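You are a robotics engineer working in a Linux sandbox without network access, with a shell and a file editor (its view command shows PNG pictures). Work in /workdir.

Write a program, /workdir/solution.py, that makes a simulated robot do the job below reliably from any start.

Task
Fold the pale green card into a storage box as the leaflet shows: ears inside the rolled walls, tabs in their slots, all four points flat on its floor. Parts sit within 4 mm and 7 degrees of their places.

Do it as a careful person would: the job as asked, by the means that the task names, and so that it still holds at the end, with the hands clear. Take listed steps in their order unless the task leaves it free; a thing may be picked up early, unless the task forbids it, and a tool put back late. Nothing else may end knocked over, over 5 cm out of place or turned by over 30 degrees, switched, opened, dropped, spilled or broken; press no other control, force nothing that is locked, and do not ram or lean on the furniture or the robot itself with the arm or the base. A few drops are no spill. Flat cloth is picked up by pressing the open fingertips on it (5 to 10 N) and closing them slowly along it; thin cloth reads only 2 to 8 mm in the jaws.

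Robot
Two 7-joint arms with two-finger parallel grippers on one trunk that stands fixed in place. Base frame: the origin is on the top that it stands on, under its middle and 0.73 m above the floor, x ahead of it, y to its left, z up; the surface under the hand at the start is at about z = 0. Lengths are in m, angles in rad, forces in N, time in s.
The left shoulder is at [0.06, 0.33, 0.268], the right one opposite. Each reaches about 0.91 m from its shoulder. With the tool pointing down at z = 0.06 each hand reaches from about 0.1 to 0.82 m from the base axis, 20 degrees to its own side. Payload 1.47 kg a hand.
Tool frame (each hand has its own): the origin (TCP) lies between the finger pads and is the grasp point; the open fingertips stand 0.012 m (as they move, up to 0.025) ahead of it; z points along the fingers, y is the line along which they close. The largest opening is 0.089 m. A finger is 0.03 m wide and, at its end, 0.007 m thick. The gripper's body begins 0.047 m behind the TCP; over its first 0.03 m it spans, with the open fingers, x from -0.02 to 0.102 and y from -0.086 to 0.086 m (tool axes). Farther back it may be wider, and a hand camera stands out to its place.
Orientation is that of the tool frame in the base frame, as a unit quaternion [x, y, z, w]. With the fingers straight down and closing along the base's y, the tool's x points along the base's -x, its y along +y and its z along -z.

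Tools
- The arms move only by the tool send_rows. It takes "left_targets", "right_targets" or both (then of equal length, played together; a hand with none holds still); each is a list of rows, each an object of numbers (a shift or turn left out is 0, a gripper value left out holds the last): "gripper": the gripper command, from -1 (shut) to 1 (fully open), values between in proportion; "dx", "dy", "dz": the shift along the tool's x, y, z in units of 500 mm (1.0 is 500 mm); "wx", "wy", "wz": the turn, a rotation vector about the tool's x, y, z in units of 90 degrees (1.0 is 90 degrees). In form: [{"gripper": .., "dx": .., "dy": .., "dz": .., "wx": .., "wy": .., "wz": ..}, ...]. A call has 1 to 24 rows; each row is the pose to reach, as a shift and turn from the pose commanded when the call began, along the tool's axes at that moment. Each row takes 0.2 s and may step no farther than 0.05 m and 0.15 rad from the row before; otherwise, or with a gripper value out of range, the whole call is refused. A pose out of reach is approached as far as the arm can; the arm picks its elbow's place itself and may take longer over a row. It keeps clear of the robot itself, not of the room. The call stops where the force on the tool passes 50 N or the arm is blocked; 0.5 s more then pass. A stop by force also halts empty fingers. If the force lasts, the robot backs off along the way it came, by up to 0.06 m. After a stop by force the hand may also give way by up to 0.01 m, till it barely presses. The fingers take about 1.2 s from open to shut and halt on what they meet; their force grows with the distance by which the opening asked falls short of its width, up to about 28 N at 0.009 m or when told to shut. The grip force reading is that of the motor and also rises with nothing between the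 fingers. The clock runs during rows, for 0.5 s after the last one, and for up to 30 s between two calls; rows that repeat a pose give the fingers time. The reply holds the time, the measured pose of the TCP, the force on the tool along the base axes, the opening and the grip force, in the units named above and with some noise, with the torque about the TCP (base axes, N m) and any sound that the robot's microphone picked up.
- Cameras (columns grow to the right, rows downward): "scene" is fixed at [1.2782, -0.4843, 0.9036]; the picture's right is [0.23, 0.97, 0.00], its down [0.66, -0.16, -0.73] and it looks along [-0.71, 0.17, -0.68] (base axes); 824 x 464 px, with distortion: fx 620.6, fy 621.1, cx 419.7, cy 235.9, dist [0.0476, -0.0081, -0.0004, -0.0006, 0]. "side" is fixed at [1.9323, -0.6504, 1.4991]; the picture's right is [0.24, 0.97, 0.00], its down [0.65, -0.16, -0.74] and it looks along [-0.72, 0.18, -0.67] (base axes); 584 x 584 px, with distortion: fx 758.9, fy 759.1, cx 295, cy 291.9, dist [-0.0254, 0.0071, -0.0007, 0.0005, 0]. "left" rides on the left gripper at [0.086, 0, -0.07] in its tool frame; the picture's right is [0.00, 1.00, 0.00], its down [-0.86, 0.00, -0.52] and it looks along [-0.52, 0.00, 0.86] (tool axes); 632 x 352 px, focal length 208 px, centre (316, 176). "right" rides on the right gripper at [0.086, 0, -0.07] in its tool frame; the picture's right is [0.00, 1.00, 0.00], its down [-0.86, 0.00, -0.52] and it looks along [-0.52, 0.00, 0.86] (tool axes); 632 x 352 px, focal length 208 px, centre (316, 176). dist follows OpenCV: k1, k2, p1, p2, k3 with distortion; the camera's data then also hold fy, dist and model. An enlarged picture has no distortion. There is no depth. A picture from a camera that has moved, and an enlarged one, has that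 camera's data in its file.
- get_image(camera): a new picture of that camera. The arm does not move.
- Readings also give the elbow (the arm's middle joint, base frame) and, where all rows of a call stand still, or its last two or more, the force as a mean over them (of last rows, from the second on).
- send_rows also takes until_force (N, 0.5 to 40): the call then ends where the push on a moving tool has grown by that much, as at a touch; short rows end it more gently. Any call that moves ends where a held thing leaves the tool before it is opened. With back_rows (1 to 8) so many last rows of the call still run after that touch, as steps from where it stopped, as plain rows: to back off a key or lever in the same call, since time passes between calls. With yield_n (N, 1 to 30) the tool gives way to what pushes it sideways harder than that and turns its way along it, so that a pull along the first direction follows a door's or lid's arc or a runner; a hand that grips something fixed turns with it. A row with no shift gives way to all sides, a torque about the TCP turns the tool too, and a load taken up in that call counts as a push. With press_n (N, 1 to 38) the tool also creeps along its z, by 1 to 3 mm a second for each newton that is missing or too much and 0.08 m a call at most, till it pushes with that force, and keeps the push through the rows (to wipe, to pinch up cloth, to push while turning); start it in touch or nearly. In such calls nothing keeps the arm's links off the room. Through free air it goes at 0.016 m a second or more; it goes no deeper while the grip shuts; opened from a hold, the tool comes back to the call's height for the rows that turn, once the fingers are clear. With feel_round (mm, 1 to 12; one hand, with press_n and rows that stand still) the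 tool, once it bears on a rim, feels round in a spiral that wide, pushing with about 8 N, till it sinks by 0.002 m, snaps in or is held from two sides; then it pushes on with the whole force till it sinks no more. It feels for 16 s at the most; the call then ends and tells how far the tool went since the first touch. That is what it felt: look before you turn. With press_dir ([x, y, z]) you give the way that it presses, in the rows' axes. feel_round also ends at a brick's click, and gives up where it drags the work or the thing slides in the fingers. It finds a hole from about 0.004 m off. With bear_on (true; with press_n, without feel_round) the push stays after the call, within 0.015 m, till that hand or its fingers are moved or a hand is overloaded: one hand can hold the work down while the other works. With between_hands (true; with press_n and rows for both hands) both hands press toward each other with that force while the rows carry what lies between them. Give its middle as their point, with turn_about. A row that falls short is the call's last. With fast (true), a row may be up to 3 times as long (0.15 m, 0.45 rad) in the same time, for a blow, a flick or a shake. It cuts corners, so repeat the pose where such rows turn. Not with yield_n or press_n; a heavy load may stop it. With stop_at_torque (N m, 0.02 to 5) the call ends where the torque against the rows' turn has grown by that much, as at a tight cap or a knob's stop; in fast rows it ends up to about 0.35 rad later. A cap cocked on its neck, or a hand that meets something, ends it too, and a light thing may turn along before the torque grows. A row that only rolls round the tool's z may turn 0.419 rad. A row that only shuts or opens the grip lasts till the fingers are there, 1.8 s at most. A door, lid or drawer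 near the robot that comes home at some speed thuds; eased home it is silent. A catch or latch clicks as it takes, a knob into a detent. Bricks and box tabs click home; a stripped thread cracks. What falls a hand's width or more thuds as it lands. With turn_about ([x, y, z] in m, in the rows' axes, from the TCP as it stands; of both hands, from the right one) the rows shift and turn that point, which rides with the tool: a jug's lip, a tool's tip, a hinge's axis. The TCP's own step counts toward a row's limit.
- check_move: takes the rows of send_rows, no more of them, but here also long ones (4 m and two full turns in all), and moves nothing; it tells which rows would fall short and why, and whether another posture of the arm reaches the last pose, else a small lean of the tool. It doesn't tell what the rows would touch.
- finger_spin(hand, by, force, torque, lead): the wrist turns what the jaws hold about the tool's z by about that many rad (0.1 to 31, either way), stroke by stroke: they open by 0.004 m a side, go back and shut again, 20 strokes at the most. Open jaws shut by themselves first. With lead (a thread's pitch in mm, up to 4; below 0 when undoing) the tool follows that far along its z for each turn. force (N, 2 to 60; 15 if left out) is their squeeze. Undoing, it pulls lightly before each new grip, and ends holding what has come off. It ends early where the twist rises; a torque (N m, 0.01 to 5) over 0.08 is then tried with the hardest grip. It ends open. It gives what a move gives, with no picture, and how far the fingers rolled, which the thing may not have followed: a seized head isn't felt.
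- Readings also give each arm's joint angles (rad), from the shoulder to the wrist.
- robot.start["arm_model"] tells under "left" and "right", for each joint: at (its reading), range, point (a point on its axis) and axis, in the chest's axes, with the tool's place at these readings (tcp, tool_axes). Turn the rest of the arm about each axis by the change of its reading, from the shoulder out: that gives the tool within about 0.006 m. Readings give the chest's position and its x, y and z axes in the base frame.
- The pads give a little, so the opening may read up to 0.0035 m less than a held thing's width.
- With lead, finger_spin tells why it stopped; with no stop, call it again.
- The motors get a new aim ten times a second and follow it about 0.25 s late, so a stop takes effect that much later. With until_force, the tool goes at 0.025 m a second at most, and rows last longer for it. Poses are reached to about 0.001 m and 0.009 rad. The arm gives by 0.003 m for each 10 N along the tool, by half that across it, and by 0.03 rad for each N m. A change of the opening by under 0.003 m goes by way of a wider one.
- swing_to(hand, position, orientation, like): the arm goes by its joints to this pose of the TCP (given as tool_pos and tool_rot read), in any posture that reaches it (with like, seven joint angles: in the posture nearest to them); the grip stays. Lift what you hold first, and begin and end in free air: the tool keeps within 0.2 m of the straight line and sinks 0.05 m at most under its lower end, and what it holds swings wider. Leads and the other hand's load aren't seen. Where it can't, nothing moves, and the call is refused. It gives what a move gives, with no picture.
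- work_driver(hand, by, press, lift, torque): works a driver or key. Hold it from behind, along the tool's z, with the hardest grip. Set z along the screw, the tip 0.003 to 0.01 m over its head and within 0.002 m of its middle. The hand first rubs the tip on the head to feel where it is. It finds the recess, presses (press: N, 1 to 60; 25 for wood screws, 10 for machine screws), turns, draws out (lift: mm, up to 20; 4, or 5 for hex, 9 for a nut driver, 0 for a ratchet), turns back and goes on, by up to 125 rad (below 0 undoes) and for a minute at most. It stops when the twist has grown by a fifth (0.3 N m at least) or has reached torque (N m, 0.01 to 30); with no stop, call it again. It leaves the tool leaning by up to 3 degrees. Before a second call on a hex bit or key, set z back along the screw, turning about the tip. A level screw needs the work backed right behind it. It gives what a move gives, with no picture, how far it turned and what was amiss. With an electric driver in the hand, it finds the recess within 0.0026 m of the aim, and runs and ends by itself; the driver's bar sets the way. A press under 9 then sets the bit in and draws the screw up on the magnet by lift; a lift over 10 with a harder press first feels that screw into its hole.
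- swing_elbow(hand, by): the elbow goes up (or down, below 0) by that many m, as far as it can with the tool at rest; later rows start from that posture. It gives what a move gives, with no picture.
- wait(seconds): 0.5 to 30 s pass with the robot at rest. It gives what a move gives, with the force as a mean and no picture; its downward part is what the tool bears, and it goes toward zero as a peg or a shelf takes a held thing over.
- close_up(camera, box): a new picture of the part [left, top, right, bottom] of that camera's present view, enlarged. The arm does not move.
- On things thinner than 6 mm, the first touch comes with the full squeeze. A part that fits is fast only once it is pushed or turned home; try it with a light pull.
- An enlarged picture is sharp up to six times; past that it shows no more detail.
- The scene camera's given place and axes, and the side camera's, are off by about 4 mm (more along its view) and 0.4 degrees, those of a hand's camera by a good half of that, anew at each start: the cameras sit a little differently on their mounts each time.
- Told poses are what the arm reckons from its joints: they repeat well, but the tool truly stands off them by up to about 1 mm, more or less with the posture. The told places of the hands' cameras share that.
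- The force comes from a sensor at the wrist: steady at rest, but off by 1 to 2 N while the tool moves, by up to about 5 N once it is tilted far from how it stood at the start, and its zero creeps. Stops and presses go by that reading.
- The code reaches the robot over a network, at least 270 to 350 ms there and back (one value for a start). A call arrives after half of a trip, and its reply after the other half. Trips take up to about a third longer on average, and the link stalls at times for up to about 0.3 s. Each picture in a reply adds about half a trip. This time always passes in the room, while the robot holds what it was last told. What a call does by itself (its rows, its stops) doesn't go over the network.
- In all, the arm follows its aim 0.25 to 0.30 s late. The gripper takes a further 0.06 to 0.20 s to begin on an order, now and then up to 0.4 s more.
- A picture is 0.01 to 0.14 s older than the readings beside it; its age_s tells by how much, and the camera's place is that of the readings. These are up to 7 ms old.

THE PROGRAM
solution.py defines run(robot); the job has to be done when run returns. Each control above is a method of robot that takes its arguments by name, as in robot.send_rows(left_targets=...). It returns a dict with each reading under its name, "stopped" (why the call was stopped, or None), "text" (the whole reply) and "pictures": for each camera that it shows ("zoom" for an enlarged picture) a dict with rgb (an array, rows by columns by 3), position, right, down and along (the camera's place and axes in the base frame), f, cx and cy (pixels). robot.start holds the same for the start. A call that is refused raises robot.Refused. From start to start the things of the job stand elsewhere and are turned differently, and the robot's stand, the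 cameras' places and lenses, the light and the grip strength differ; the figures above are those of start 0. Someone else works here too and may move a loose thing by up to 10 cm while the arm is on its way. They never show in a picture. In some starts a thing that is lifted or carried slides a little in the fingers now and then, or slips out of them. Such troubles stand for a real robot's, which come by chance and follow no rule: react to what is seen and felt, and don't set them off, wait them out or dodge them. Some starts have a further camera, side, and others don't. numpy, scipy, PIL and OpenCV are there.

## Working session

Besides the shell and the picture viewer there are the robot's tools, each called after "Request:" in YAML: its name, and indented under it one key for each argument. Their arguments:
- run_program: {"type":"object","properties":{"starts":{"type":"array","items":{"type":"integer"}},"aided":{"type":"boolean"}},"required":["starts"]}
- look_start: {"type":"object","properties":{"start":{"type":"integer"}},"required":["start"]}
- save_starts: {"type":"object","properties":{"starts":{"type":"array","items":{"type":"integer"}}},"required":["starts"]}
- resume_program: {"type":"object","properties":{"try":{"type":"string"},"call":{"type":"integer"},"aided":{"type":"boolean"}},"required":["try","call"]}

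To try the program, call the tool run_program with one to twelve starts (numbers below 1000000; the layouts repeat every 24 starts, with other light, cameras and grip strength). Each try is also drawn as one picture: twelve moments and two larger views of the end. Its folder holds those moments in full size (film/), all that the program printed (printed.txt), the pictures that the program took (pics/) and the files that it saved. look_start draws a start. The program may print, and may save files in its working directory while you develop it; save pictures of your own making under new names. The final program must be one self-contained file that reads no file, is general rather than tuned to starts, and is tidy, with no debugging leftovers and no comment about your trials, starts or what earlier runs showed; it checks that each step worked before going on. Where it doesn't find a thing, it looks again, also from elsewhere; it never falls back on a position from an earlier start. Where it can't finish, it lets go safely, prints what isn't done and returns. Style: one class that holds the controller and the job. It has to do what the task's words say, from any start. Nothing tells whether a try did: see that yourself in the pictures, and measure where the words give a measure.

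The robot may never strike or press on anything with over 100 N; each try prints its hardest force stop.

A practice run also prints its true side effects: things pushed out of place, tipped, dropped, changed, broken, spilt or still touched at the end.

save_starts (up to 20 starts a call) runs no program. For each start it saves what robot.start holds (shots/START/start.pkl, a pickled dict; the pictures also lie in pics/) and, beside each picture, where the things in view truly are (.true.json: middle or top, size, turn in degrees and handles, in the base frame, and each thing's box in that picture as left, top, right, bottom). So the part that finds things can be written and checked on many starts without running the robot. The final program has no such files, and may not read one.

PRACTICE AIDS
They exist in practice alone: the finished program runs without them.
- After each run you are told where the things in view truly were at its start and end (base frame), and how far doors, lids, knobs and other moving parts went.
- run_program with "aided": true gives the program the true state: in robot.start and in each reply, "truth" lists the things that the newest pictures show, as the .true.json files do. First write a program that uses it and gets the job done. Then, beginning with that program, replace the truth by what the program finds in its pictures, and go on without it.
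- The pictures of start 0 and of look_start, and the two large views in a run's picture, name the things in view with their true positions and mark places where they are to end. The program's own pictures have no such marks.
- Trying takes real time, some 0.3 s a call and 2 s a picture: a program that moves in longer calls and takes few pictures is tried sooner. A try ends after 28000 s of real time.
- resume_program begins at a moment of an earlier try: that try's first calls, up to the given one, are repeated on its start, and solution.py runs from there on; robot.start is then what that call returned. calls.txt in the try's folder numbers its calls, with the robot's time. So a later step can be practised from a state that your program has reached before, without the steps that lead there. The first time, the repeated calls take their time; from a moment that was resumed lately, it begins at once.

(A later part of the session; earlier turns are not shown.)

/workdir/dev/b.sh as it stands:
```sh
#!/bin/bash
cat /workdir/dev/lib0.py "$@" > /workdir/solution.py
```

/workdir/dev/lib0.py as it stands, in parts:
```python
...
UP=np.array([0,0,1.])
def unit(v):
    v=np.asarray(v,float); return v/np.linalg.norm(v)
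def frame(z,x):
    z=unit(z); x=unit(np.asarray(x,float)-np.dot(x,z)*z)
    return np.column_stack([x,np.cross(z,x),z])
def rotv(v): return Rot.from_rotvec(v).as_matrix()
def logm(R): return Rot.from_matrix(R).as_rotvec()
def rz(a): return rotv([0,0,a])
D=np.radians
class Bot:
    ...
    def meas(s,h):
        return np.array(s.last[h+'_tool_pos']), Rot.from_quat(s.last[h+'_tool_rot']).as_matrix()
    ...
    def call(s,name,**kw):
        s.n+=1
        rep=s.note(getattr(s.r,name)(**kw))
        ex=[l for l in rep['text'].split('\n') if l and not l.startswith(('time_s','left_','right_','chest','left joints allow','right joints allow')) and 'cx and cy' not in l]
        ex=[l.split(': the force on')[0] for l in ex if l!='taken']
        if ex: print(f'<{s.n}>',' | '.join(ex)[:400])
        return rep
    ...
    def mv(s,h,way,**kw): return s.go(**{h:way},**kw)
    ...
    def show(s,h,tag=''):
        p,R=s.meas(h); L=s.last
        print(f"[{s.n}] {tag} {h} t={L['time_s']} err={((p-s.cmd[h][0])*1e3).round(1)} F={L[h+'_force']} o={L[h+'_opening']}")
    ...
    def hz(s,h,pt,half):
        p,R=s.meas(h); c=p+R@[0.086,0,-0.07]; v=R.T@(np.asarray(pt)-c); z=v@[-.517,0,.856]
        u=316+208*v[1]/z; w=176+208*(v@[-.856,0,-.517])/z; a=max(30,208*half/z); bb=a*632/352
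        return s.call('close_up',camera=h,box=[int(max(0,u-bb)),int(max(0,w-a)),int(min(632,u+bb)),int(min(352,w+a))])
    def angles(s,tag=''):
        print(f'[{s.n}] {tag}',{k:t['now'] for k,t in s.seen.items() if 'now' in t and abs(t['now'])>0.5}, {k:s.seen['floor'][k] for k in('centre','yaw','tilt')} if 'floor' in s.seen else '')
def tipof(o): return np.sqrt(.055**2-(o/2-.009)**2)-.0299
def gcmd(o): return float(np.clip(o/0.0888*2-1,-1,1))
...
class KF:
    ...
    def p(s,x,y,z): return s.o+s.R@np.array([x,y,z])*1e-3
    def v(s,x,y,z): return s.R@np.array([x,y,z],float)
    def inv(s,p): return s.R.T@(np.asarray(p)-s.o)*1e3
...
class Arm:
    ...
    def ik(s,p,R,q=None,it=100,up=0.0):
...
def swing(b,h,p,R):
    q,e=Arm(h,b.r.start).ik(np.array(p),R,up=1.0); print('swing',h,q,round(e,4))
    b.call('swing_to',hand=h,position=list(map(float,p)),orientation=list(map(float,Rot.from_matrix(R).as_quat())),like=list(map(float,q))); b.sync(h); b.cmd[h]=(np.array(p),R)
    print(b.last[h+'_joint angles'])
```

Request:
resume_program:
  try: "012_start1"
  call: 8
  aided: true

```text
start 1: the program ran to its end; ended at 121 s after 61 calls; force stops 0; side effects: storage is still touched; picture: runs/015_start1/film.png
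truly, at the start (base frame, m): pale green storage box middle [0.385, 0.436, 0.01], turned -91.0 degrees; pale green storage box left wall middle [0.386, 0.516, 0.01], turned to -0.0 degrees (shut 90.0, open 0.0); pale green storage box left rim middle [0.386, 0.543, 0.01], turned to -0.0 degrees (shut 90.0, open 0.0); pale green storage box left near ear middle [0.458, 0.514, 0.01], turned to -0.0 degrees (shut 90.0, open 0.0); pale green storage box left inner wall middle [0.387, 0.569, 0.01], turned to -0.0 degrees (shut 90.0, open 0.0); pale green storage box back wall middle [0.465, 0.435, 0.01], turned to -0.0 degrees (shut 90.0, open 0.0); pale green storage box left far ear middle [0.314, 0.516, 0.01], turned to -0.0 degrees (shut 90.0, open 0.0); pale green storage box back rim middle [0.492, 0.434, 0.01], turned to -0.0 degrees (shut 90.0, open 0.0); pale green storage box left point middle [0.387, 0.61, 0.01], turned to -0.0 degrees (shut -90.0, open 0.0); pale green storage box front wall middle [0.305, 0.437, 0.01], turned to -0.0 degrees (shut 90.0, open 0.0); pale green storage box back inner wall middle [0.519, 0.434, 0.01], turned to -0.0 degrees (shut 90.0, open 0.0); storage box board middle [0.442, 0.377, 0.005], turned -136.0 degrees; pale green storage box front rim middle [0.277, 0.437, 0.01], turned to -0.0 degrees (shut 90.0, open 0.0); pale green storage box right wall middle [0.384, 0.356, 0.01], turned to -0.0 degrees (shut 90.0, open 0.0); pale green storage box right far ear middle [0.456, 0.355, 0.01], turned to -0.0 degrees (shut 90.0, open 0.0); pale green storage box front inner wall middle [0.251, 0.438, 0.01], turned to -0.0 degrees (shut 90.0, open 0.0)
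truly, at the end (base frame, m): pale green storage box middle [0.385, 0.436, 0.01], turned -91.0 degrees; pale green storage box right wall middle [0.384, 0.356, 0.01], turned to 0.0 degrees (shut 90.0, open 0.0); pale green storage box left inner wall middle [0.387, 0.57, 0.01], turned to 0.1 degrees (shut 90.0, open 0.0); pale green storage box right rim middle [0.384, 0.329, 0.01], turned to -0.0 degrees (shut 90.0, open 0.0); pale green storage box left rim middle [0.386, 0.544, 0.01], turned to -0.1 degrees (shut 90.0, open 0.0); pale green storage box left near ear middle [0.458, 0.515, 0.01], turned to 0.0 degrees (shut 90.0, open 0.0); storage box board middle [0.442, 0.377, 0.005], turned -136.0 degrees; pale green storage box left point middle [0.387, 0.61, 0.01], turned to 0.0 degrees (shut -90.0, open 0.0); pale green storage box right near ear middle [0.312, 0.358, 0.01], turned to 0.0 degrees (shut 90.0, open 0.0); pale green storage box left wall middle [0.386, 0.516, 0.01], turned to 0.0 degrees (shut 90.0, open 0.0); pale green storage box right far ear middle [0.456, 0.356, 0.01], turned to 0.0 degrees (shut 90.0, open 0.0); pale green storage box right inner wall middle [0.383, 0.303, 0.01], turned to -0.0 degrees (shut 90.0, open 0.0); pale green storage box front wall middle [0.305, 0.437, 0.01], turned to 0.0 degrees (shut 90.0, open 0.0); pale green storage box back wall middle [0.465, 0.435, 0.01], turned to 0.0 degrees (shut 90.0, open 0.0); pale green storage box front rim middle [0.277, 0.438, 0.01], turned to -0.0 degrees (shut 90.0, open 0.0); pale green storage box back rim middle [0.492, 0.435, 0.01], turned to -0.0 degrees (shut 90.0, open 0.0)
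truly, parts that move: pale green storage box left wall turns from 90 (shut) to 0 (open) degrees: -0 at the start, -0 to 0.5 on the way, 0 at the end; pale green storage box left rim turns from 90 (shut) to 0 (open) degrees: -0 at the start, -0.1 to -0 on the way, -0.1 at the end; pale green storage box left near ear turns from 90 (shut) to 0 (open) degrees: -0 at the start, -0 to -0 on the way, 0 at the end; pale green storage box left inner wall turns from 90 (shut) to 0 (open) degrees: -0 at the start, -0 to 0.1 on the way, 0.1 at the end; pale green storage box back wall turns from 90 (shut) to 0 (open) degrees: -0 at the start, -0 to -0 on the way, 0 at the end; pale green storage box left far ear turns from 90 (shut) to 0 (open) degrees: -0 at the start, -0 to -0 on the way, -0 at the end; pale green storage box back rim turns from 90 (shut) to 0 (open) degrees: -0 at the start, -0 to -0 on the way, -0 at the end; pale green storage box left point turns from -90 (shut) to 0 (open) degrees: -0 at the start, -0.1 to -0 on the way, 0 at the end
pre [210.    0.1   6.1] F [0.12 0.27 0.23]
205 [204.5   0.5  -0.2] F [0.18 0.25 0.22]
203 [203.   -0.3  -0.4] F [0.09 0.38 0.21]
202 [202.2   0.    0.1] F [0.1  0.32 0.02]
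201 [201.3   0.1   0.3] F [ 0.35 -0.11  1.29]
200 [200.1  -0.1   1. ] F [-0.77  1.33  3.69]
199 [199.4  -0.1   1.4] F [-0.96  1.36  3.78]
197 [196.8  -0.5   1.6] F [-1.4   0.22  3.99]
190 [190.5   0.5   1.6] F [-1.45  1.79  4.58]
170 [170.4   0.3   1.5] F [-1.13  1.81  4.7 ]
-53 [140.  -53.   -0.2] F [ 0.1   0.44 -0.01]
-50 [139.9 -49.8  -0.2] F [0.22 0.23 0.17]
-49 [140.2 -48.7  -0.1] F [ 0.07  0.29 -0.01]
-48 [139.4 -47.8   0.2] F [-0.08 -0.17  0.42]
-47 [139.8 -47.2   0.5] F [-0.01 -1.2   0.69]
-46 [140.  -46.5   0.8] F [ 0.93 -0.06  2.56]
-44 [139.9 -44.3   1.4] F [-0.81  1.69  4.29]
slide-52 [139.8 -51.6   0.5] F [0.19 0.22 0.07]
slide-50 [140.1 -49.4   0.4] F [ 0.3   0.05 -0.13]
slide-49.5 [140.1 -49.5   0.3] F [ 0.23  0.04 -0.12]
slide-49 [140.4 -48.6   0.6] F [ 0.19  0.05 -0.11]
slide-48.5 [140.4 -48.6   0.6] F [0.33 0.03 0.07]
slide-48 [140.  -47.4   0.7] F [ 0.37  0.14 -0.03]
slide-47.5 [140.  -47.4   0.7] F [0.36 0.18 0.05]
slide-47 [140.  -47.4   0.7] F [0.32 0.16 0.08]
slide-46 [140.  -46.7   0.9] F [-0.19 -0.8   0.43]
up [139.9 -44.6   8.3] F [ 0.09  0.23 -0.07]
[61]  {} {'centre': [0.385, 0.436, 0.01], 'yaw': -91.0, 'tilt': 0}
```

```bash
cd /workdir
cat > dev/e10.py <<'E'
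def pose(b):
    "card frame from truth: x along 'left' flap"
    T=b.seen; L={'floor':(0,0),'left wall':(80,0),'right wall':(-80,0),'left rim':(107.5,0),'right rim':(-107.5,0),'back wall':(0,-80),'front wall':(0,80),'back rim':(0,-107.5),'front rim':(0,107.5),'left inner wall':(133.5,0),'right inner wall':(-133.5,0),'back inner wall':(0,-133.5),'front inner wall':(0,133.5)}
    A=np.array([complex(*L[k]) for k in T if k in L])*1e-3; B=np.array([complex(*T[k]['centre'][:2]) for k in T if k in L])
    r=np.sum((B-B.mean())*np.conj(A-A.mean())); r/=abs(r); c=B.mean()-r*A.mean()
    return KF([c.real,c.imag],np.angle(r))
def run(robot):
    b=Bot(robot); W='left'
    R0=frame(-UP,[0,-1,0]); 
    R0=b.cmd[W][1]
    b.mv(W,[(np.array([0.40,0.5,0.2]),R0,-1)]); print(b.last['left_joint angles'])
    b.call('get_image',camera=W); K=pose(b); print(K.o,np.degrees(K.ang))
    def trial(tag,side,feat,tw=0,tt=0,o=0,dz=-0.5):
        nonlocal K
        n=K.v(0,side,0); t=K.v(-1,0,0); e=K.p(140,side*48.3,0)
        if feat=='narrow': R=frame(-UP,K.v(0,1,0)); off=0.015*n
        else:
            R=rotv(np.cross(UP,n)*D(tt))@rotv(n*side*D(-tw))@frame(-UP,t)
            ny=R[:,1]*np.sign(R[:,1]@n)
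            off=0.007*ny if feat=='back' else -o/2*ny
            if tw: off=off+0.012*R[:,0]*np.sign(R[2,0])
        P=lambda d,z: (e+off-R[:,2]*tipof(o)+n*d*1e-3+UP*z*1e-3,R,gcmd(o))
        b.mv(W,[P(8,60)]*5+[P(8,8)]); b.mv(W,[P(8,-6)],until_force=1.5,step=0.001)
        z=(b.cmd[W][0]-P(8,0)[0])[2]*1e3
        b.mv(W,[P(8,z+dz),P(-8,z+dz),P(-8,z+dz)],step=0.002); f=b.last[W+'_force']
        b.mv(W,[P(-12,z+dz),P(-14,z+1),P(-22,z+8)],step=0.002)
        b.call('get_image',camera=W); b.angles(f'{tag} z={z:.1f} F={f}')
        b.mv(W,[P(0,z+8),P(0,120)]); b.call('get_image',camera=W)
        K2=pose(b); print('   moved',round(float((e-K2.p(140,side*48.3,0))@n*1e3),1),'of 22'); K=K2
    trial('back',1,'back'); trial('narrow',-1,'narrow'); trial('pad',1,'pad',tt=5,o=0.04); trial('wide tilt',-1,'back',tw=25)
    trial('lean over',1,'back',tt=-10); trial('high',-1,'back',dz=0.5); trial('lean back',1,'back',tt=6)
E
dev/b.sh dev/e10.py
```

```text
(no output)
```

Request:
run_program:
  starts: [1]
  aided: true

```text
start 1: the program ran to its end; ended at 92 s after 51 calls; force stops 0; side effects: none; picture: runs/016_start1/film.png
truly, at the start (base frame, m): pale green storage box middle [0.385, 0.436, 0.01], turned -91.0 degrees; pale green storage box left wall middle [0.386, 0.516, 0.01], turned to -0.0 degrees (shut 90.0, open 0.0); pale green storage box left rim middle [0.386, 0.543, 0.01], turned to -0.0 degrees (shut 90.0, open 0.0); pale green storage box left near ear middle [0.458, 0.514, 0.01], turned to -0.0 degrees (shut 90.0, open 0.0); pale green storage box left inner wall middle [0.387, 0.569, 0.01], turned to -0.0 degrees (shut 90.0, open 0.0); pale green storage box back wall middle [0.465, 0.435, 0.01], turned to -0.0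 degrees (shut 90.0, open 0.0); pale green storage box left far ear middle [0.314, 0.516, 0.01], turned to -0.0 degrees (shut 90.0, open 0.0); pale green storage box back rim middle [0.492, 0.434, 0.01], turned to -0.0 degrees (shut 90.0, open 0.0); pale green storage box left point middle [0.387, 0.61, 0.01], turned to -0.0 degrees (shut -90.0, open 0.0); pale green storage box front wall middle [0.305, 0.437, 0.01], turned to -0.0 degrees (shut 90.0, open 0.0); pale green storage box back inner wall middle [0.519, 0.434, 0.01], turned to -0.0 degrees (shut 90.0, open 0.0); storage box board middle [0.442, 0.377, 0.005], turned -136.0 degrees; pale green storage box front rim middle [0.277, 0.437, 0.01], turned to -0.0 degrees (shut 90.0, open 0.0); pale green storage box right wall middle [0.384, 0.356, 0.01], turned to -0.0 degrees (shut 90.0, open 0.0); pale green storage box right far ear middle [0.456, 0.355, 0.01], turned to -0.0 degrees (shut 90.0, open 0.0); pale green storage box front inner wall middle [0.251, 0.438, 0.01], turned to -0.0 degrees (shut 90.0, open 0.0)
truly, at the end (base frame, m): pale green storage box middle [0.38, 0.433, 0.01], turned -88.0 degrees; pale green storage box left inner wall middle [0.374, 0.567, 0.01], turned to 0.3 degrees (shut 90.0, open 0.0); pale green storage box left far ear middle [0.304, 0.51, 0.01], turned to 0.1 degrees (shut 90.0, open 0.0); pale green storage box left rim middle [0.375, 0.541, 0.01], turned to -0.3 degrees (shut 90.0, open 0.0); pale green storage box left point middle [0.372, 0.607, 0.01], turned to 0.2 degrees (shut -90.0, open 0.0); pale green storage box left wall middle [0.376, 0.513, 0.01], turned to -0.0 degrees (shut 90.0, open 0.0); pale green storage box front wall middle [0.299, 0.43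, 0.01], turned to 0.1 degrees (shut 90.0, open 0.0); pale green storage box left near ear middle [0.448, 0.516, 0.01], turned to 0.0 degrees (shut 90.0, open 0.0); pale green storage box front rim middle [0.272, 0.429, 0.01], turned to -0.0 degrees (shut 90.0, open 0.0); pale green storage box front inner wall middle [0.246, 0.428, 0.01], turned to -0.0 degrees (shut 90.0, open 0.0); pale green storage box front point middle [0.206, 0.426, 0.01], turned to -0.0 degrees (shut -90.0, open 0.0); pale green storage box back wall middle [0.46, 0.437, 0.01], turned to -0.0 degrees (shut 90.0, open 0.0); pale green storage box back rim middle [0.487, 0.438, 0.01], turned to -0.0 degrees (shut 90.0, open 0.0); pale green storage box right near ear middle [0.311, 0.351, 0.01], turned to 0.1 degrees (shut 90.0, open 0.0); pale green storage box right wall middle [0.383, 0.353, 0.01], turned to 0.0 degrees (shut 90.0, open 0.0); storage box board middle [0.442, 0.377, 0.005], turned -136.0 degrees
truly, parts that move: pale green storage box left wall turns from 90 (shut) to 0 (open) degrees: -0 at the start, -0 to -0 on the way, -0 at the end; pale green storage box left rim turns from 90 (shut) to 0 (open) degrees: -0 at the start, -0.3 to -0 on the way, -0.3 at the end; pale green storage box left near ear turns from 90 (shut) to 0 (open) degrees: -0 at the start, -0 to -0 on the way, 0 at the end; pale green storage box left inner wall turns from 90 (shut) to 0 (open) degrees: -0 at the start, -0 to 0.3 on the way, 0.3 at the end; pale green storage box back wall turns from 90 (shut) to 0 (open) degrees: -0 at the start, -0 to -0 on the way, -0 at the end; pale green storage box left far ear turns from 90 (shut) to 0 (open) degrees: -0 at the start, -0 to 0.1 on the way, 0.1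 at the end; pale green storage box back rim turns from 90 (shut) to 0 (open) degrees: -0 at the start, -0 to -0 on the way, -0 at the end; pale green storage box left point turns from -90 (shut) to 0 (open) degrees: -0 at the start, -0 to 0.2 on the way, 0.2 at the end
hand out of reach, approached as far as the arm can: row 14 (row 14: joint 2, 7 at its end (1 is at the shoulder); short by 0.003 m and 0.017 rad)
OFF left 0.012511478089120315 [-2.403, -2.023, 1.365, 2.421, 1.545, 2.042, 3.063]
<33> left hand out of reach, approached as far as the arm can: row 2 (row 2: joint 2, 7 at its end (1 is at the shoulder); short by 0.003 m and 0.017 rad)
OFF left 0.018761273851280916 [-2.407, -2.021, 1.365, 2.417, 1.545, 2.042, 3.061]
<34> left hand out of reach, approached as far as the arm can: row 4 (row 4: joint 2, 7 at its end (1 is at the shoulder); short by 0.004 m and 0.017 rad)
OFF left 0.029881555458355448 [-2.412, -2.016, 1.36, 2.407, 1.543, 2.039, 3.06]
[35] lean over z=15.0 F=[0.0, 0.0, 0.3] {} {'centre': [0.379, 0.434, 0.01], 'yaw': -87.0, 'tilt': 0}
<36> left hand out of reach, approached as far as the arm can: row 1 (row 1: joint 2, 7 at its end (1 is at the shoulder); short by 0.008 m and 0.017 rad)
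OFF left 0.10210654202494002 [-2.414, -2.012, 1.354, 2.403, 1.538, 2.04, 3.06]
   moved 0.0 of 22
<38> left hand out of reach, approached as far as the arm can: row 1 (row 1: joint 2, 7 at its end (1 is at the shoulder); short by 0.023 m and 0.035 rad)
OFF left 0.11350661010205178 [-2.435, -2.018, 1.326, 2.388, 1.548, 2.065, 3.058]
<39> left hand out of reach, approached as far as the arm can: row 8 (row 8: joint 2, 7 at its end (1 is at the shoulder); short by 0.003 m and 0.017 rad)
OFF left 0.01815178556893541 [-2.442, -2.004, 1.33, 2.379, 1.562, 2.058, 3.063]
<40> left hand out of reach, approached as far as the arm can: row 4 (row 4: joint 2, 7 at its end (1 is at the shoulder); short by 0.004 m and 0.017 rad)
OFF left 0.04302317571203486 [-2.452, -2.012, 1.319, 2.368, 1.573, 2.072, 3.061]
<41> left hand out of reach, approached as far as the arm can: row 4 (row 4: joint 2, 7 at its end (1 is at the shoulder); short by 0.004 m and 0.017 rad)
OFF left 0.043663955199658225 [-2.461, -2.018, 1.311, 2.361, 1.585, 2.082, 3.058]
[42] high z=22.1 F=[0.0, 0.0, 0.1] {} {'centre': [0.379, 0.434, 0.01], 'yaw': -87.0, 'tilt': 0}
<43> left hand out of reach, approached as far as the arm can: row 1 (row 1: joint 2, 7 at its end (1 is at the shoulder); short by 0.028 m and 0.035 rad)
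OFF left 0.1299816797443533 [-2.464, -2.011, 1.311, 2.36, 1.59, 2.079, 3.06]
   moved 0.0 of 22
<46> stopped in row 10 (left hand)
[49] lean back z=1.2 F=[-3.1, 0.1, 5.4] {} {'centre': [0.38, 0.433, 0.01], 'yaw': -88.0, 'tilt': 0}
   moved 0.7 of 22
```

```bash
cd /workdir; cut -c1-220 runs/016_start1/printed.txt | head -60
```

```text
[-0.841, -0.283, 0.356, 2.398, 0.113, 1.016, 2.585]
[0.3849 0.4358 0.009 ] 89.20424078664944
<4> stopped in row 10 (left hand)
[7] back z=0.0 F=[-2.3, 1.1, 4.8] {} {'centre': [0.385, 0.436, 0.01], 'yaw': -91.0, 'tilt': 0}
   moved 0.2 of 22
<11> stopped in row 10 (left hand)
[14] narrow z=0.1 F=[2.1, 0.5, 2.7] {} {'centre': [0.379, 0.434, 0.01], 'yaw': -87.0, 'tilt': 0}
   moved 15.3 of 22
<18> stopped in row 10 (left hand)
<19> left hand out of reach, approached as far as the arm can: row 9 (row 9: joint 7 at its end (1 is at the shoulder); short by 0.003 m and 0.017 rad)
[21] pad z=0.8 F=[-1.5, -0.5, 4.5] {} {'centre': [0.379, 0.434, 0.01], 'yaw': -87.0, 'tilt': 0}
OFF left 0.005927591249684017 [-2.335, -1.457, 1.185, 2.466, 1.299, 1.728, 3.03]
   moved 1.2 of 22
<24> left hand out of reach, approached as far as the arm can: row 1 (row 1: joint 2, 7 at its end (1 is at the shoulder); short by 0.007 m and 0.017 rad)
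OFF left 0.12559014011272976 [-2.503, -2.019, 1.059, 2.454, 1.597, 2.157, 3.061]
<25> left hand out of reach, approached as far as the arm can: row 6 (row 6: joint 2, 7 at its end (1 is at the shoulder); short by 0.003 m and 0.017 rad)
OFF left 0.0217550614356128 [-2.492, -2.023, 1.072, 2.461, 1.606, 2.145, 3.058]
<26> left hand out of reach, approached as far as the arm can: row 2 (row 2: joint 2, 7 at its end (1 is at the shoulder); short by 0.003 m and 0.017 rad)
OFF left 0.04657056472116218 [-2.492, -2.023, 1.07, 2.452, 1.602, 2.142, 3.061]
<27> left hand out of reach, approached as far as the arm can: row 2 (row 2: joint 2, 7 at its end (1 is at the shoulder); short by 0.003 m and 0.017 rad)
OFF left 0.046451153212860294 [-2.489, -2.028, 1.072, 2.457, 1.607, 2.136, 3.065]
[28] wide tilt z=102.1 F=[-0.2, 0.3, -0.3] {} {'centre': [0.379, 0.434, 0.01], 'yaw': -87.0, 'tilt': 0}
<29> left hand out of reach, approached as far as the arm can: row 1 (row 1: joint 2, 7 at its end (1 is at the shoulder); short by 0.023 m and 0.105 rad)
OFF left 0.07117227407964351 [-2.484, -2.032, 1.07, 2.454, 1.606, 2.129, 3.061]
   moved 0.0 of 22
<31> left hand out of reach, approached as far as the arm can: row 9 (row 9: joint 2, 7 at its end (1 is at the shoulder); short by 0.018 m and 0.0 rad)
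OFF left 0.018576515974777132 [-2.414, -2.019, 1.326, 2.417, 1.517, 2.058, 3.065]
<32> left hand out of reach, approached as far as the arm can: row 14 (row 14: joint 2, 7 at its end (1 is at the shoulder); short by 0.003 m and 0.017 rad)
OFF left 0.012511478089120315 [-2.403, -2.023, 1.365, 2.421, 1.545, 2.042, 3.063]
<33> left hand out of reach, approached as far as the arm can: row 2 (row 2: joint 2, 7 at its end (1 is at the shoulder); short by 0.003 m and 0.017 rad)
OFF left 0.018761273851280916 [-2.407, -2.021, 1.365, 2.417, 1.545, 2.042, 3.061]
<34> left hand out of reach, approached as far as the arm can: row 4 (row 4: joint 2, 7 at its end (1 is at the shoulder); short by 0.004 m and 0.017 rad)
OFF left 0.029881555458355448 [-2.412, -2.016, 1.36, 2.407, 1.543, 2.039, 3.06]
[35] lean over z=15.0 F=[0.0, 0.0, 0.3] {} {'centre': [0.379, 0.434, 0.01], 'yaw': -87.0, 'tilt': 0}
<36> left hand out of reach, approached as far as the arm can: row 1 (row 1: joint 2, 7 at its end (1 is at the shoulder); short by 0.008 m and 0.017 rad)
OFF left 0.10210654202494002 [-2.414, -2.012, 1.354, 2.403, 1.538, 2.04, 3.06]
   moved 0.0 of 22
<38> left hand out of reach, approached as far as the arm can: row 1 (row 1: joint 2, 7 at its end (1 is at the shoulder); short by 0.023 m and 0.035 rad)
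OFF left 0.11350661010205178 [-2.435, -2.018, 1.326, 2.388, 1.548, 2.065, 3.058]
<39> left hand out of reach, approached as far as the arm can: row 8 (row 8: joint 2, 7 at its end (1 is at the shoulder); short by 0.003 m and 0.017 rad)
OFF left 0.01815178556893541 [-2.442, -2.004, 1.33, 2.379, 1.562, 2.058, 3.063]
<40> left hand out of reach, approached as far as the arm can: row 4 (row 4: joint 2, 7 at its end (1 is at the shoulder); short by 0.004 m and 0.017 rad)
OFF left 0.04302317571203486 [-2.452, -2.012, 1.319, 2.368, 1.573, 2.072, 3.061]
<41> left hand out of reach, approached as far as the arm can: row 4 (row 4: joint 2, 7 at its end (1 is at the shoulder); short by 0.004 m and 0.017 rad)
OFF left 0.043663955199658225 [-2.461, -2.018, 1.311, 2.361, 1.585, 2.082, 3.058]
[42] high z=22.1 F=[0.0, 0.0, 0.1] {} {'centre': [0.379, 0.434, 0.01], 'yaw': -87.0, 'tilt': 0}
<43> left hand out of reach, approached as far as the arm can: row 1 (row 1: joint 2, 7 at its end (1 is at the shoulder); short by 0.028 m and 0.035 rad)
OFF left 0.1299816797443533 [-2.464, -2.011, 1.311, 2.36, 1.59, 2.079, 3.06]
   moved 0.0 of 22
<46> stopped in row 10 (left hand)
[49] lean back z=1.2 F=[-3.1, 0.1, 5.4] {} {'centre': [0.38, 0.433, 0.01], 'yaw': -88.0, 'tilt': 0}
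   moved 0.7 of 22
```

View /workdir/runs/016_start1/film.png

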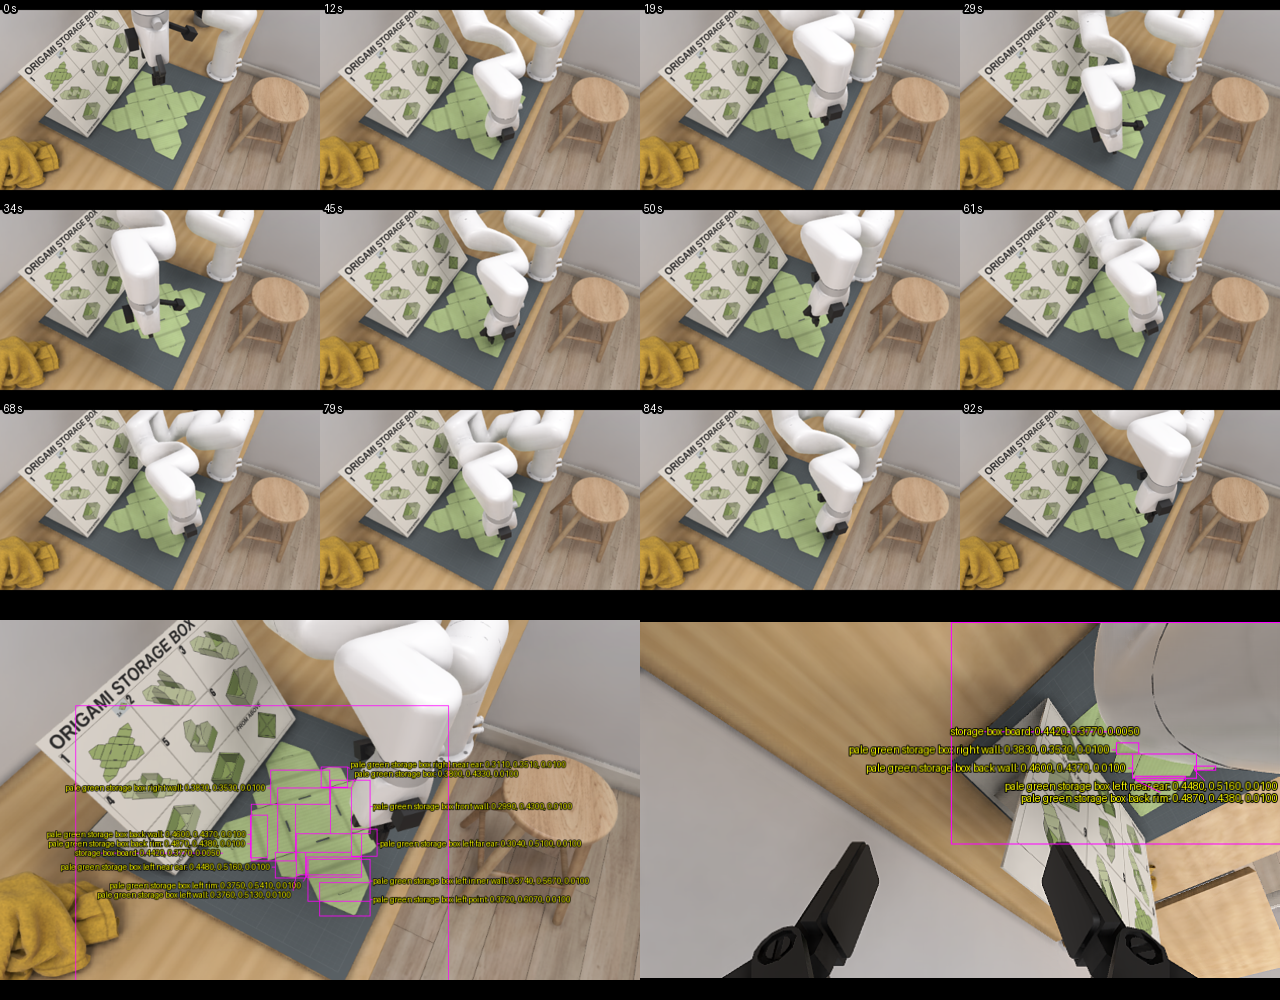

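```bash
cd /workdir
cat > dev/e11.py <<'E'
def run(robot):
    b=Bot(robot); W='left'
    B=KF([0.442,0.377],D(-136))
    for name,x,half,ds in (('thin',B.v(-1,0,0),7,(12,7,5,4,3,2,1,0,-1,-2,-3,-4)),('wide',B.v(0,-1,0),15,(12,4,3,2,1,0,-1,-2))):
        R=frame(-UP,x); P=lambda d,z:(B.p(-60,-267.5-half+d,z)+0.0244*UP,R,-1)
        swing(b,W,P(0,150)[0],R); b.mv(W,[P(12,10)]); out=[]
        for d in ds:
            b.mv(W,[P(d,3)]*2); b.mv(W,[P(d,-12)],until_force=1.5,step=0.001)
            q=B.inv(b.meas(W)[0]-0.0244*UP); out.append((round(q[1]+267.5+half,1),round(q[2],1)))
            b.mv(W,[P(d,3)])
        print(name,[(float(a),float(c)) for a,c in out]); b.mv(W,[P(0,150)])
E
sed -i "s/ex=\[l.split(': the force on')\[0\] for l in ex if l!='taken'\]/ex=[l for l in ex if l!='taken' and 'by as much as was asked' not in l]/" dev/lib0.py; dev/b.sh dev/e11.py
```

```text
(no output)
```

Request:
run_program:
  starts: [1]

```text
start 1: the program ran to its end; ended at 112 s after 66 calls; force stops 0; side effects: none; picture: runs/017_start1/film.png
truly, at the start (base frame, m): pale green storage box middle [0.385, 0.436, 0.01], turned -91.0 degrees; pale green storage box left wall middle [0.386, 0.516, 0.01], turned to -0.0 degrees (shut 90.0, open 0.0); pale green storage box left rim middle [0.386, 0.543, 0.01], turned to -0.0 degrees (shut 90.0, open 0.0); pale green storage box left near ear middle [0.458, 0.514, 0.01], turned to -0.0 degrees (shut 90.0, open 0.0); pale green storage box left inner wall middle [0.387, 0.569, 0.01], turned to -0.0 degrees (shut 90.0, open 0.0); pale green storage box back wall middle [0.465, 0.435, 0.01], turned to -0.0 degrees (shut 90.0, open 0.0); pale green storage box left far ear middle [0.314, 0.516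, 0.01], turned to -0.0 degrees (shut 90.0, open 0.0); pale green storage box back rim middle [0.492, 0.434, 0.01], turned to -0.0 degrees (shut 90.0, open 0.0); pale green storage box left point middle [0.387, 0.61, 0.01], turned to -0.0 degrees (shut -90.0, open 0.0); pale green storage box front wall middle [0.305, 0.437, 0.01], turned to -0.0 degrees (shut 90.0, open 0.0); pale green storage box back inner wall middle [0.519, 0.434, 0.01], turned to -0.0 degrees (shut 90.0, open 0.0); storage box board middle [0.442, 0.377, 0.005], turned -136.0 degrees; pale green storage box front rim middle [0.277, 0.437, 0.01], turned to -0.0 degrees (shut 90.0, open 0.0); pale green storage box right wall middle [0.384, 0.356, 0.01], turned to -0.0 degrees (shut 90.0, open 0.0); pale green storage box right far ear middle [0.456, 0.355, 0.01], turned to -0.0 degrees (shut 90.0, open 0.0); pale green storage box front inner wall middle [0.251, 0.438, 0.01], turned to -0.0 degrees (shut 90.0, open 0.0)
truly, at the end (base frame, m): pale green storage box middle [0.385, 0.436, 0.01], turned -91.0 degrees; pale green storage box left point middle [0.387, 0.61, 0.01], turned to 0.0 degrees (shut -90.0, open 0.0); pale green storage box left far ear middle [0.314, 0.516, 0.01], turned to -0.0 degrees (shut 90.0, open 0.0); pale green storage box left inner wall middle [0.387, 0.569, 0.01], turned to 0.0 degrees (shut 90.0, open 0.0); pale green storage box left rim middle [0.386, 0.543, 0.01], turned to 0.0 degrees (shut 90.0, open 0.0); pale green storage box left wall middle [0.386, 0.516, 0.01], turned to -0.0 degrees (shut 90.0, open 0.0); pale green storage box front rim middle [0.277, 0.437, 0.01], turned to 0.0 degrees (shut 90.0, open 0.0); pale green storage box front wall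 middle [0.305, 0.437, 0.01], turned to -0.0 degrees (shut 90.0, open 0.0); pale green storage box front inner wall middle [0.251, 0.438, 0.01], turned to 0.0 degrees (shut 90.0, open 0.0); pale green storage box front point middle [0.211, 0.438, 0.01], turned to -0.0 degrees (shut -90.0, open 0.0); pale green storage box left near ear middle [0.458, 0.514, 0.01], turned to 0.0 degrees (shut 90.0, open 0.0); pale green storage box back wall middle [0.465, 0.435, 0.01], turned to -0.0 degrees (shut 90.0, open 0.0); pale green storage box right near ear middle [0.312, 0.357, 0.01], turned to -0.0 degrees (shut 90.0, open 0.0); pale green storage box back rim middle [0.492, 0.434, 0.01], turned to 0.0 degrees (shut 90.0, open 0.0); pale green storage box right wall middle [0.384, 0.356, 0.01], turned to -0.0 degrees (shut 90.0, open 0.0); storage box board middle [0.442, 0.377, 0.005], turned -136.0 degrees
truly, parts that move: pale green storage box left wall turns from 90 (shut) to 0 (open) degrees: -0 at the start, -0 to -0 on the way, -0 at the end; pale green storage box left rim turns from 90 (shut) to 0 (open) degrees: -0 at the start, -0 to -0 on the way, 0 at the end; pale green storage box left near ear turns from 90 (shut) to 0 (open) degrees: -0 at the start, -0 to -0 on the way, 0 at the end; pale green storage box left inner wall turns from 90 (shut) to 0 (open) degrees: -0 at the start, -0 to -0 on the way, 0 at the end; pale green storage box back wall turns from 90 (shut) to 0 (open) degrees: -0 at the start, -0 to -0 on the way, -0 at the end; pale green storage box left far ear turns from 90 (shut) to 0 (open) degrees: -0 at the start, -0 to -0 on the way, -0 at the end; pale green storage box back rim turns from 90 (shut) to 0 (open) degrees: -0 at the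 start, -0 to -0 on the way, 0 at the end; pale green storage box left point turns from -90 (shut) to 0 (open) degrees: -0 at the start, -0 to -0 on the way, 0 at the end
swing left [-0.8844 -0.2804  0.0001  2.4649  0.      0.957  -0.1162] 0.0
[-0.874, -0.281, -0.01, 2.466, -0.002, 0.955, -0.117]
thin [(11.9, -0.3), (7.1, -0.0), (4.9, -0.2), (3.9, -0.0), (2.9, -0.2), (1.7, -0.6), (0.7, -1.7), (-0.2, -8.2), (-1.3, -8.1), (-2.0, -8.1), (-3.0, -7.9), (-4.0, -7.8)]
swing left [-0.9058 -0.2767  0.      2.4616  0.      0.9567  1.4331] 0.0
[-0.923, -0.278, 0.016, 2.463, 0.007, 0.956, 1.428]
wide [(11.9, -0.2), (4.1, -0.3), (2.9, -0.3), (2.2, -0.2), (1.5, -0.5), (-0.0, -9.1), (-1.1, -9.2), (-2.3, -9.1)]
```

```bash
cd /workdir; cat > dev/e11.py <<'E'
def run(robot):
    b=Bot(robot); W='left'
    B=KF([0.442,0.377],D(-136))
    for name,x,half in (('thin',B.v(-1,0,0),7),('wide',B.v(0,-1,0),15)):
        R=frame(-UP,x); P=lambda d,z:(B.p(-60,-267.5-half+d,z)+0.0244*UP,R,-1)
        swing(b,W,P(0,150)[0],R); b.mv(W,[P(-4,10)]); print(name)
        for z in (-7,-5,-4,-3,-2.5,-2,-1.5,-1):
            b.mv(W,[P(-3,z)]*3); f0=np.array(b.last['left_force']); b.mv(W,[P(5,z)],until_force=1.5,step=0.0005)
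            q=B.inv(b.meas(W)[0]-0.0244*UP); d=q[1]+267.5+half
            b.mv(W,[P(d+0.5,z)]*3); q2=B.inv(b.meas(W)[0]-0.0244*UP)
            print(f'd {d:.1f} z {q[2]:.1f} -> d {q2[1]+267.5+half:.1f} z {q2[2]:.1f} F',(B.R.T@(np.array(b.last['left_mean force'])-f0)).round(1))
        b.mv(W,[P(-3,0),P(0,150)])
E
dev/b.sh dev/e11.py
```

```text
(no output)
```

Request:
run_program:
  starts: [1]
  aided: true

```text
start 1: the program ran to its end; ended at 103 s after 54 calls; force stops 0; side effects: none; picture: runs/018_start1/film.png
truly, at the start (base frame, m): pale green storage box middle [0.385, 0.436, 0.01], turned -91.0 degrees; pale green storage box left wall middle [0.386, 0.516, 0.01], turned to -0.0 degrees (shut 90.0, open 0.0); pale green storage box left rim middle [0.386, 0.543, 0.01], turned to -0.0 degrees (shut 90.0, open 0.0); pale green storage box left near ear middle [0.458, 0.514, 0.01], turned to -0.0 degrees (shut 90.0, open 0.0); pale green storage box left inner wall middle [0.387, 0.569, 0.01], turned to -0.0 degrees (shut 90.0, open 0.0); pale green storage box back wall middle [0.465, 0.435, 0.01], turned to -0.0 degrees (shut 90.0, open 0.0); pale green storage box left far ear middle [0.314, 0.516, 0.01], turned to -0.0 degrees (shut 90.0, open 0.0); pale green storage box back rim middle [0.492, 0.434, 0.01], turned to -0.0 degrees (shut 90.0, open 0.0); pale green storage box left point middle [0.387, 0.61, 0.01], turned to -0.0 degrees (shut -90.0, open 0.0); pale green storage box front wall middle [0.305, 0.437, 0.01], turned to -0.0 degrees (shut 90.0, open 0.0); pale green storage box back inner wall middle [0.519, 0.434, 0.01], turned to -0.0 degrees (shut 90.0, open 0.0); storage box board middle [0.442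, 0.377, 0.005], turned -136.0 degrees; pale green storage box front rim middle [0.277, 0.437, 0.01], turned to -0.0 degrees (shut 90.0, open 0.0); pale green storage box right wall middle [0.384, 0.356, 0.01], turned to -0.0 degrees (shut 90.0, open 0.0); pale green storage box right far ear middle [0.456, 0.355, 0.01], turned to -0.0 degrees (shut 90.0, open 0.0); pale green storage box front inner wall middle [0.251, 0.438, 0.01], turned to -0.0 degrees (shut 90.0, open 0.0)
truly, at the end (base frame, m): pale green storage box middle [0.385, 0.436, 0.01], turned -91.0 degrees; pale green storage box left point middle [0.387, 0.61, 0.01], turned to -0.0 degrees (shut -90.0, open 0.0); pale green storage box left far ear middle [0.314, 0.516, 0.01], turned to -0.0 degrees (shut 90.0, open 0.0); pale green storage box left inner wall middle [0.387, 0.569, 0.01], turned to 0.0 degrees (shut 90.0, open 0.0); pale green storage box left rim middle [0.386, 0.543, 0.01], turned to 0.0 degrees (shut 90.0, open 0.0); pale green storage box left wall middle [0.386, 0.516, 0.01], turned to -0.0 degrees (shut 90.0, open 0.0); pale green storage box front rim middle [0.277, 0.437, 0.01], turned to 0.0 degrees (shut 90.0, open 0.0); pale green storage box front wall middle [0.305, 0.437, 0.01], turned to -0.0 degrees (shut 90.0, open 0.0); pale green storage box front inner wall middle [0.251, 0.438, 0.01], turned to 0.0 degrees (shut 90.0, open 0.0); pale green storage box front point middle [0.211, 0.438, 0.01], turned to 0.0 degrees (shut -90.0, open 0.0); pale green storage box left near ear middle [0.458, 0.514, 0.01], turned to 0.0 degrees (shut 90.0, open 0.0); pale green storage box back wall middle [0.465, 0.435, 0.01], turned to -0.0 degrees (shut 90.0, open 0.0); pale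 green storage box right near ear middle [0.312, 0.357, 0.01], turned to 0.0 degrees (shut 90.0, open 0.0); pale green storage box back rim middle [0.492, 0.434, 0.01], turned to 0.0 degrees (shut 90.0, open 0.0); pale green storage box right wall middle [0.384, 0.356, 0.01], turned to -0.0 degrees (shut 90.0, open 0.0); storage box board middle [0.442, 0.377, 0.005], turned -136.0 degrees
truly, parts that move: pale green storage box left wall turns from 90 (shut) to 0 (open) degrees: -0 at the start, -0 to -0 on the way, -0 at the end; pale green storage box left rim turns from 90 (shut) to 0 (open) degrees: -0 at the start, -0 to -0 on the way, 0 at the end; pale green storage box left near ear turns from 90 (shut) to 0 (open) degrees: -0 at the start, -0 to -0 on the way, 0 at the end; pale green storage box left inner wall turns from 90 (shut) to 0 (open) degrees: -0 at the start, -0 to -0 on the way, 0 at the end; pale green storage box back wall turns from 90 (shut) to 0 (open) degrees: -0 at the start, -0 to -0 on the way, -0 at the end; pale green storage box left far ear turns from 90 (shut) to 0 (open) degrees: -0 at the start, -0 to -0 on the way, -0 at the end; pale green storage box back rim turns from 90 (shut) to 0 (open) degrees: -0 at the start, -0 to -0 on the way, 0 at the end; pale green storage box left point turns from -90 (shut) to 0 (open) degrees: -0 at the start, -0 to -0 on the way, -0 at the end
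swing left [-0.8844 -0.2804  0.0001  2.4649  0.      0.957  -0.1162] 0.0
[-0.874, -0.281, -0.01, 2.466, -0.002, 0.955, -0.117]
thin
d 0.4 z -6.6 -> d 0.5 z -6.5 F [-1.1 -1.8 -0.2]
d 0.4 z -5.0 -> d 0.4 z -5.0 F [-0.7 -1.5 -0.2]
d 0.5 z -4.2 -> d 0.5 z -4.2 F [-0.4 -1.4 -0.3]
d 0.5 z -3.4 -> d 0.5 z -3.4 F [-0.2 -1.1 -0.5]
d 0.6 z -2.1 -> d 0.6 z -2.1 F [ 0.  -1.2  0.6]
d 0.4 z -2.3 -> d 0.4 z -2.3 F [-0.  -0.5  0.5]
d 1.1 z -1.3 -> d 1.0 z -1.4 F [ 0.1 -0.4  0.5]
d 1.0 z -1.5 -> d 1.0 z -1.6 F [-0.  -0.2  0.3]
swing left [-0.9058 -0.2767  0.      2.4616  0.      0.9567  1.4331] 0.0
[-0.892, -0.279, -0.014, 2.463, -0.003, 0.956, 1.435]
wide
d 0.2 z -6.8 -> d 0.2 z -6.8 F [ 0.  -0.4 -0.2]
d 0.1 z -4.9 -> d 0.1 z -4.9 F [-0.3 -0.1  0.1]
d -0.0 z -4.3 -> d -0.0 z -4.3 F [-0.1 -0.5  0.5]
d 0.2 z -3.2 -> d 0.2 z -3.2 F [ 0.4 -1.4 -0. ]
d 0.0 z -2.4 -> d 0.0 z -2.5 F [ 0.  -0.3  0.3]
d 0.1 z -2.4 -> d 0.1 z -2.4 F [-0.2 -0.3  0.1]
d -0.0 z -1.5 -> d -0.0 z -1.5 F [ 0.6 -1.4  0.5]
d 0.1 z -0.7 -> d 0.1 z -0.7 F [ 0.5 -1.1  0.3]
```

```bash
cd /workdir
cat >> dev/lib0.py <<'E'
LOC={'floor':(0,0),'left wall':(80,0),'right wall':(-80,0),'left rim':(107.5,0),'right rim':(-107.5,0),'back wall':(0,-80),'front wall':(0,80),'back rim':(0,-107.5),'front rim':(0,107.5),'left inner wall':(133.5,0),'right inner wall':(-133.5,0),'back inner wall':(0,-133.5),'front inner wall':(0,133.5)}
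PIV={'left wall':(55,0),'right wall':(-55,0),'back wall':(0,-55),'front wall':(0,55)}
def pose(b,turn=0):
    "card frame from truth: x along the 'left' flap, turned by turn deg"
    T=b.seen; A=[];B=[]
    for k,t in T.items():
        side=k.split()[0]
        if k in PIV: A.append(PIV[k]); B.append(t['pivot'])
        flat=all(abs(T.get(side+n,{'now':9})['now'])<1.5 for n in (' wall',)) and abs(t.get('now',0))<1.5
        if k in LOC and (k=='floor' or flat): A.append(LOC[k]); B.append(t['centre'])
    A=np.array([complex(*a) for a in A])*1e-3; B=np.array([complex(*a[:2]) for a in B])
    r=np.sum((B-B.mean())*np.conj(A-A.mean())); r/=abs(r); c=B.mean()-r*A.mean()
    return KF([c.real,c.imag],np.angle(r)+D(turn))
FLIP=rz(np.pi)
def track(arm,q,path):
    "worst joint margin when the path is followed from q"
    m=9; p0,R0=path[0][:2]
    for w in path:
        p,R=w[:2]; dw=logm(R0.T@R); n=int(max(np.linalg.norm(p-p0)/0.05,np.linalg.norm(dw)/0.2))+1
        for i in range(1,n+1):
            q,e=arm.ik(p0+(p-p0)*i/n,R0@rotv(dw*i/n),q,it=12)
            m=min(m,np.minimum(q-arm.lim[:,0],arm.lim[:,1]-q).min() if e<1e-3 else -e)
        p0,R0=p,R
    return m,q
def canon(arm,p,R):
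    best=None
    for j7 in (None,-2,2):
        q=None
        if j7 is not None: q=q0.copy(); q[6]=j7
        q,e=arm.ik(p,R,q,up=1.0)
        if j7 is None: q0=q
        s=e*100+0.1*abs(q[4])+0.1*abs(q[2])
        if best is None or s<best[0]: best=(s,q,e)
        if e<1e-4 and abs(q[2])<0.3: break
    return best[1:]
def begin(b,h,path,flips=(0,1),show=True):
    "swing to the start of the path with the better camera side; returns the side as a rotation"
    arm=Arm(h,b.r.start); out=[]
    for f in flips:
        F=FLIP if f else np.eye(3); P=[(w[0],w[1]@F) for w in path]
        q,e=canon(arm,*P[0]); m,_=track(arm,q,P); out.append((m if e<1e-3 else -1,f,q))
    m,f,q=max(out,key=lambda o:min(o[0],0.5)); F=FLIP if f else np.eye(3)
    if show: print('begin',[(round(float(o[0]),2),o[1]) for o in out],q.round(2))
    p,R=path[0][0],path[0][1]@F
    b.call('swing_to',hand=h,position=list(map(float,p)),orientation=list(map(float,Rot.from_matrix(R).as_quat())),like=list(map(float,q))); b.cmd[h]=(np.array(p),R)
    return F
def top(b,h,pt,z=0.27,tag=''):
    "look straight down at pt"
    sh=np.array([0.06,0.33 if h=='left' else -0.33,0]); r=unit((np.array(pt)-sh)*[1,1,0]); t=D(31)
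    R=frame(-UP*np.cos(t)+r*np.sin(t),r); p=np.array([pt[0],pt[1],z])-R@[0.086,0,-0.07]
    begin(b,h,[(p,R)],flips=(0,),show=False); b.call('get_image',camera=h); b.angles(tag)
E
cat > dev/e12.py <<'E'
def run(robot):
    b=Bot(robot); W='left'
    B=KF([0.442,0.377],D(-136))
    top(b,W,[0.385,0.436,0]); K=pose(b); print(K.o,np.degrees(K.ang),B.inv(K.o))
    # slot drag
    t=D(25); R=frame(K.v(-np.sin(t),0,-np.cos(t)),K.v(1,0,0))
    P=lambda x,y,z:(K.p(x,y,z)-R[:,2]*0.0244-R[:,0]*0.015,R,-1)
    path=[P(45,0,150),P(45,0,10),P(45,0,-1),P(90,40,-1)]
    F=begin(b,W,path); Q=lambda *a:(P(*a)[0],R@F,-1)
    b.mv(W,[Q(44,0,120)]*5+[Q(44,0,9)]); b.mv(W,[Q(44,0,-4)],until_force=1.5,step=0.001)
    z=(b.cmd[W][0]-Q(44,0,0)[0])[2]*1e3; print('z',z)
    b.mv(W,[Q(44,0,z-1.2),Q(56,0,z-1.5),Q(56,0,z-1.5)],step=0.002); b.show(W); b.hz(W,K.p(56,0,2),0.03); b.angles()
    b.mv(W,[Q(85,30,z-1.5),Q(85,30,z-1.5)],step=0.005); b.show(W); b.hz(W,K.p(85,30,2),0.03); b.angles()
    b.mv(W,[Q(85,30,120)])
    top(b,W,K.p(35,30,0)); K=pose(b); print(K.o,np.degrees(K.ang),B.inv(K.o))
E
dev/b.sh dev/e12.py
```

```text
(no output)
```

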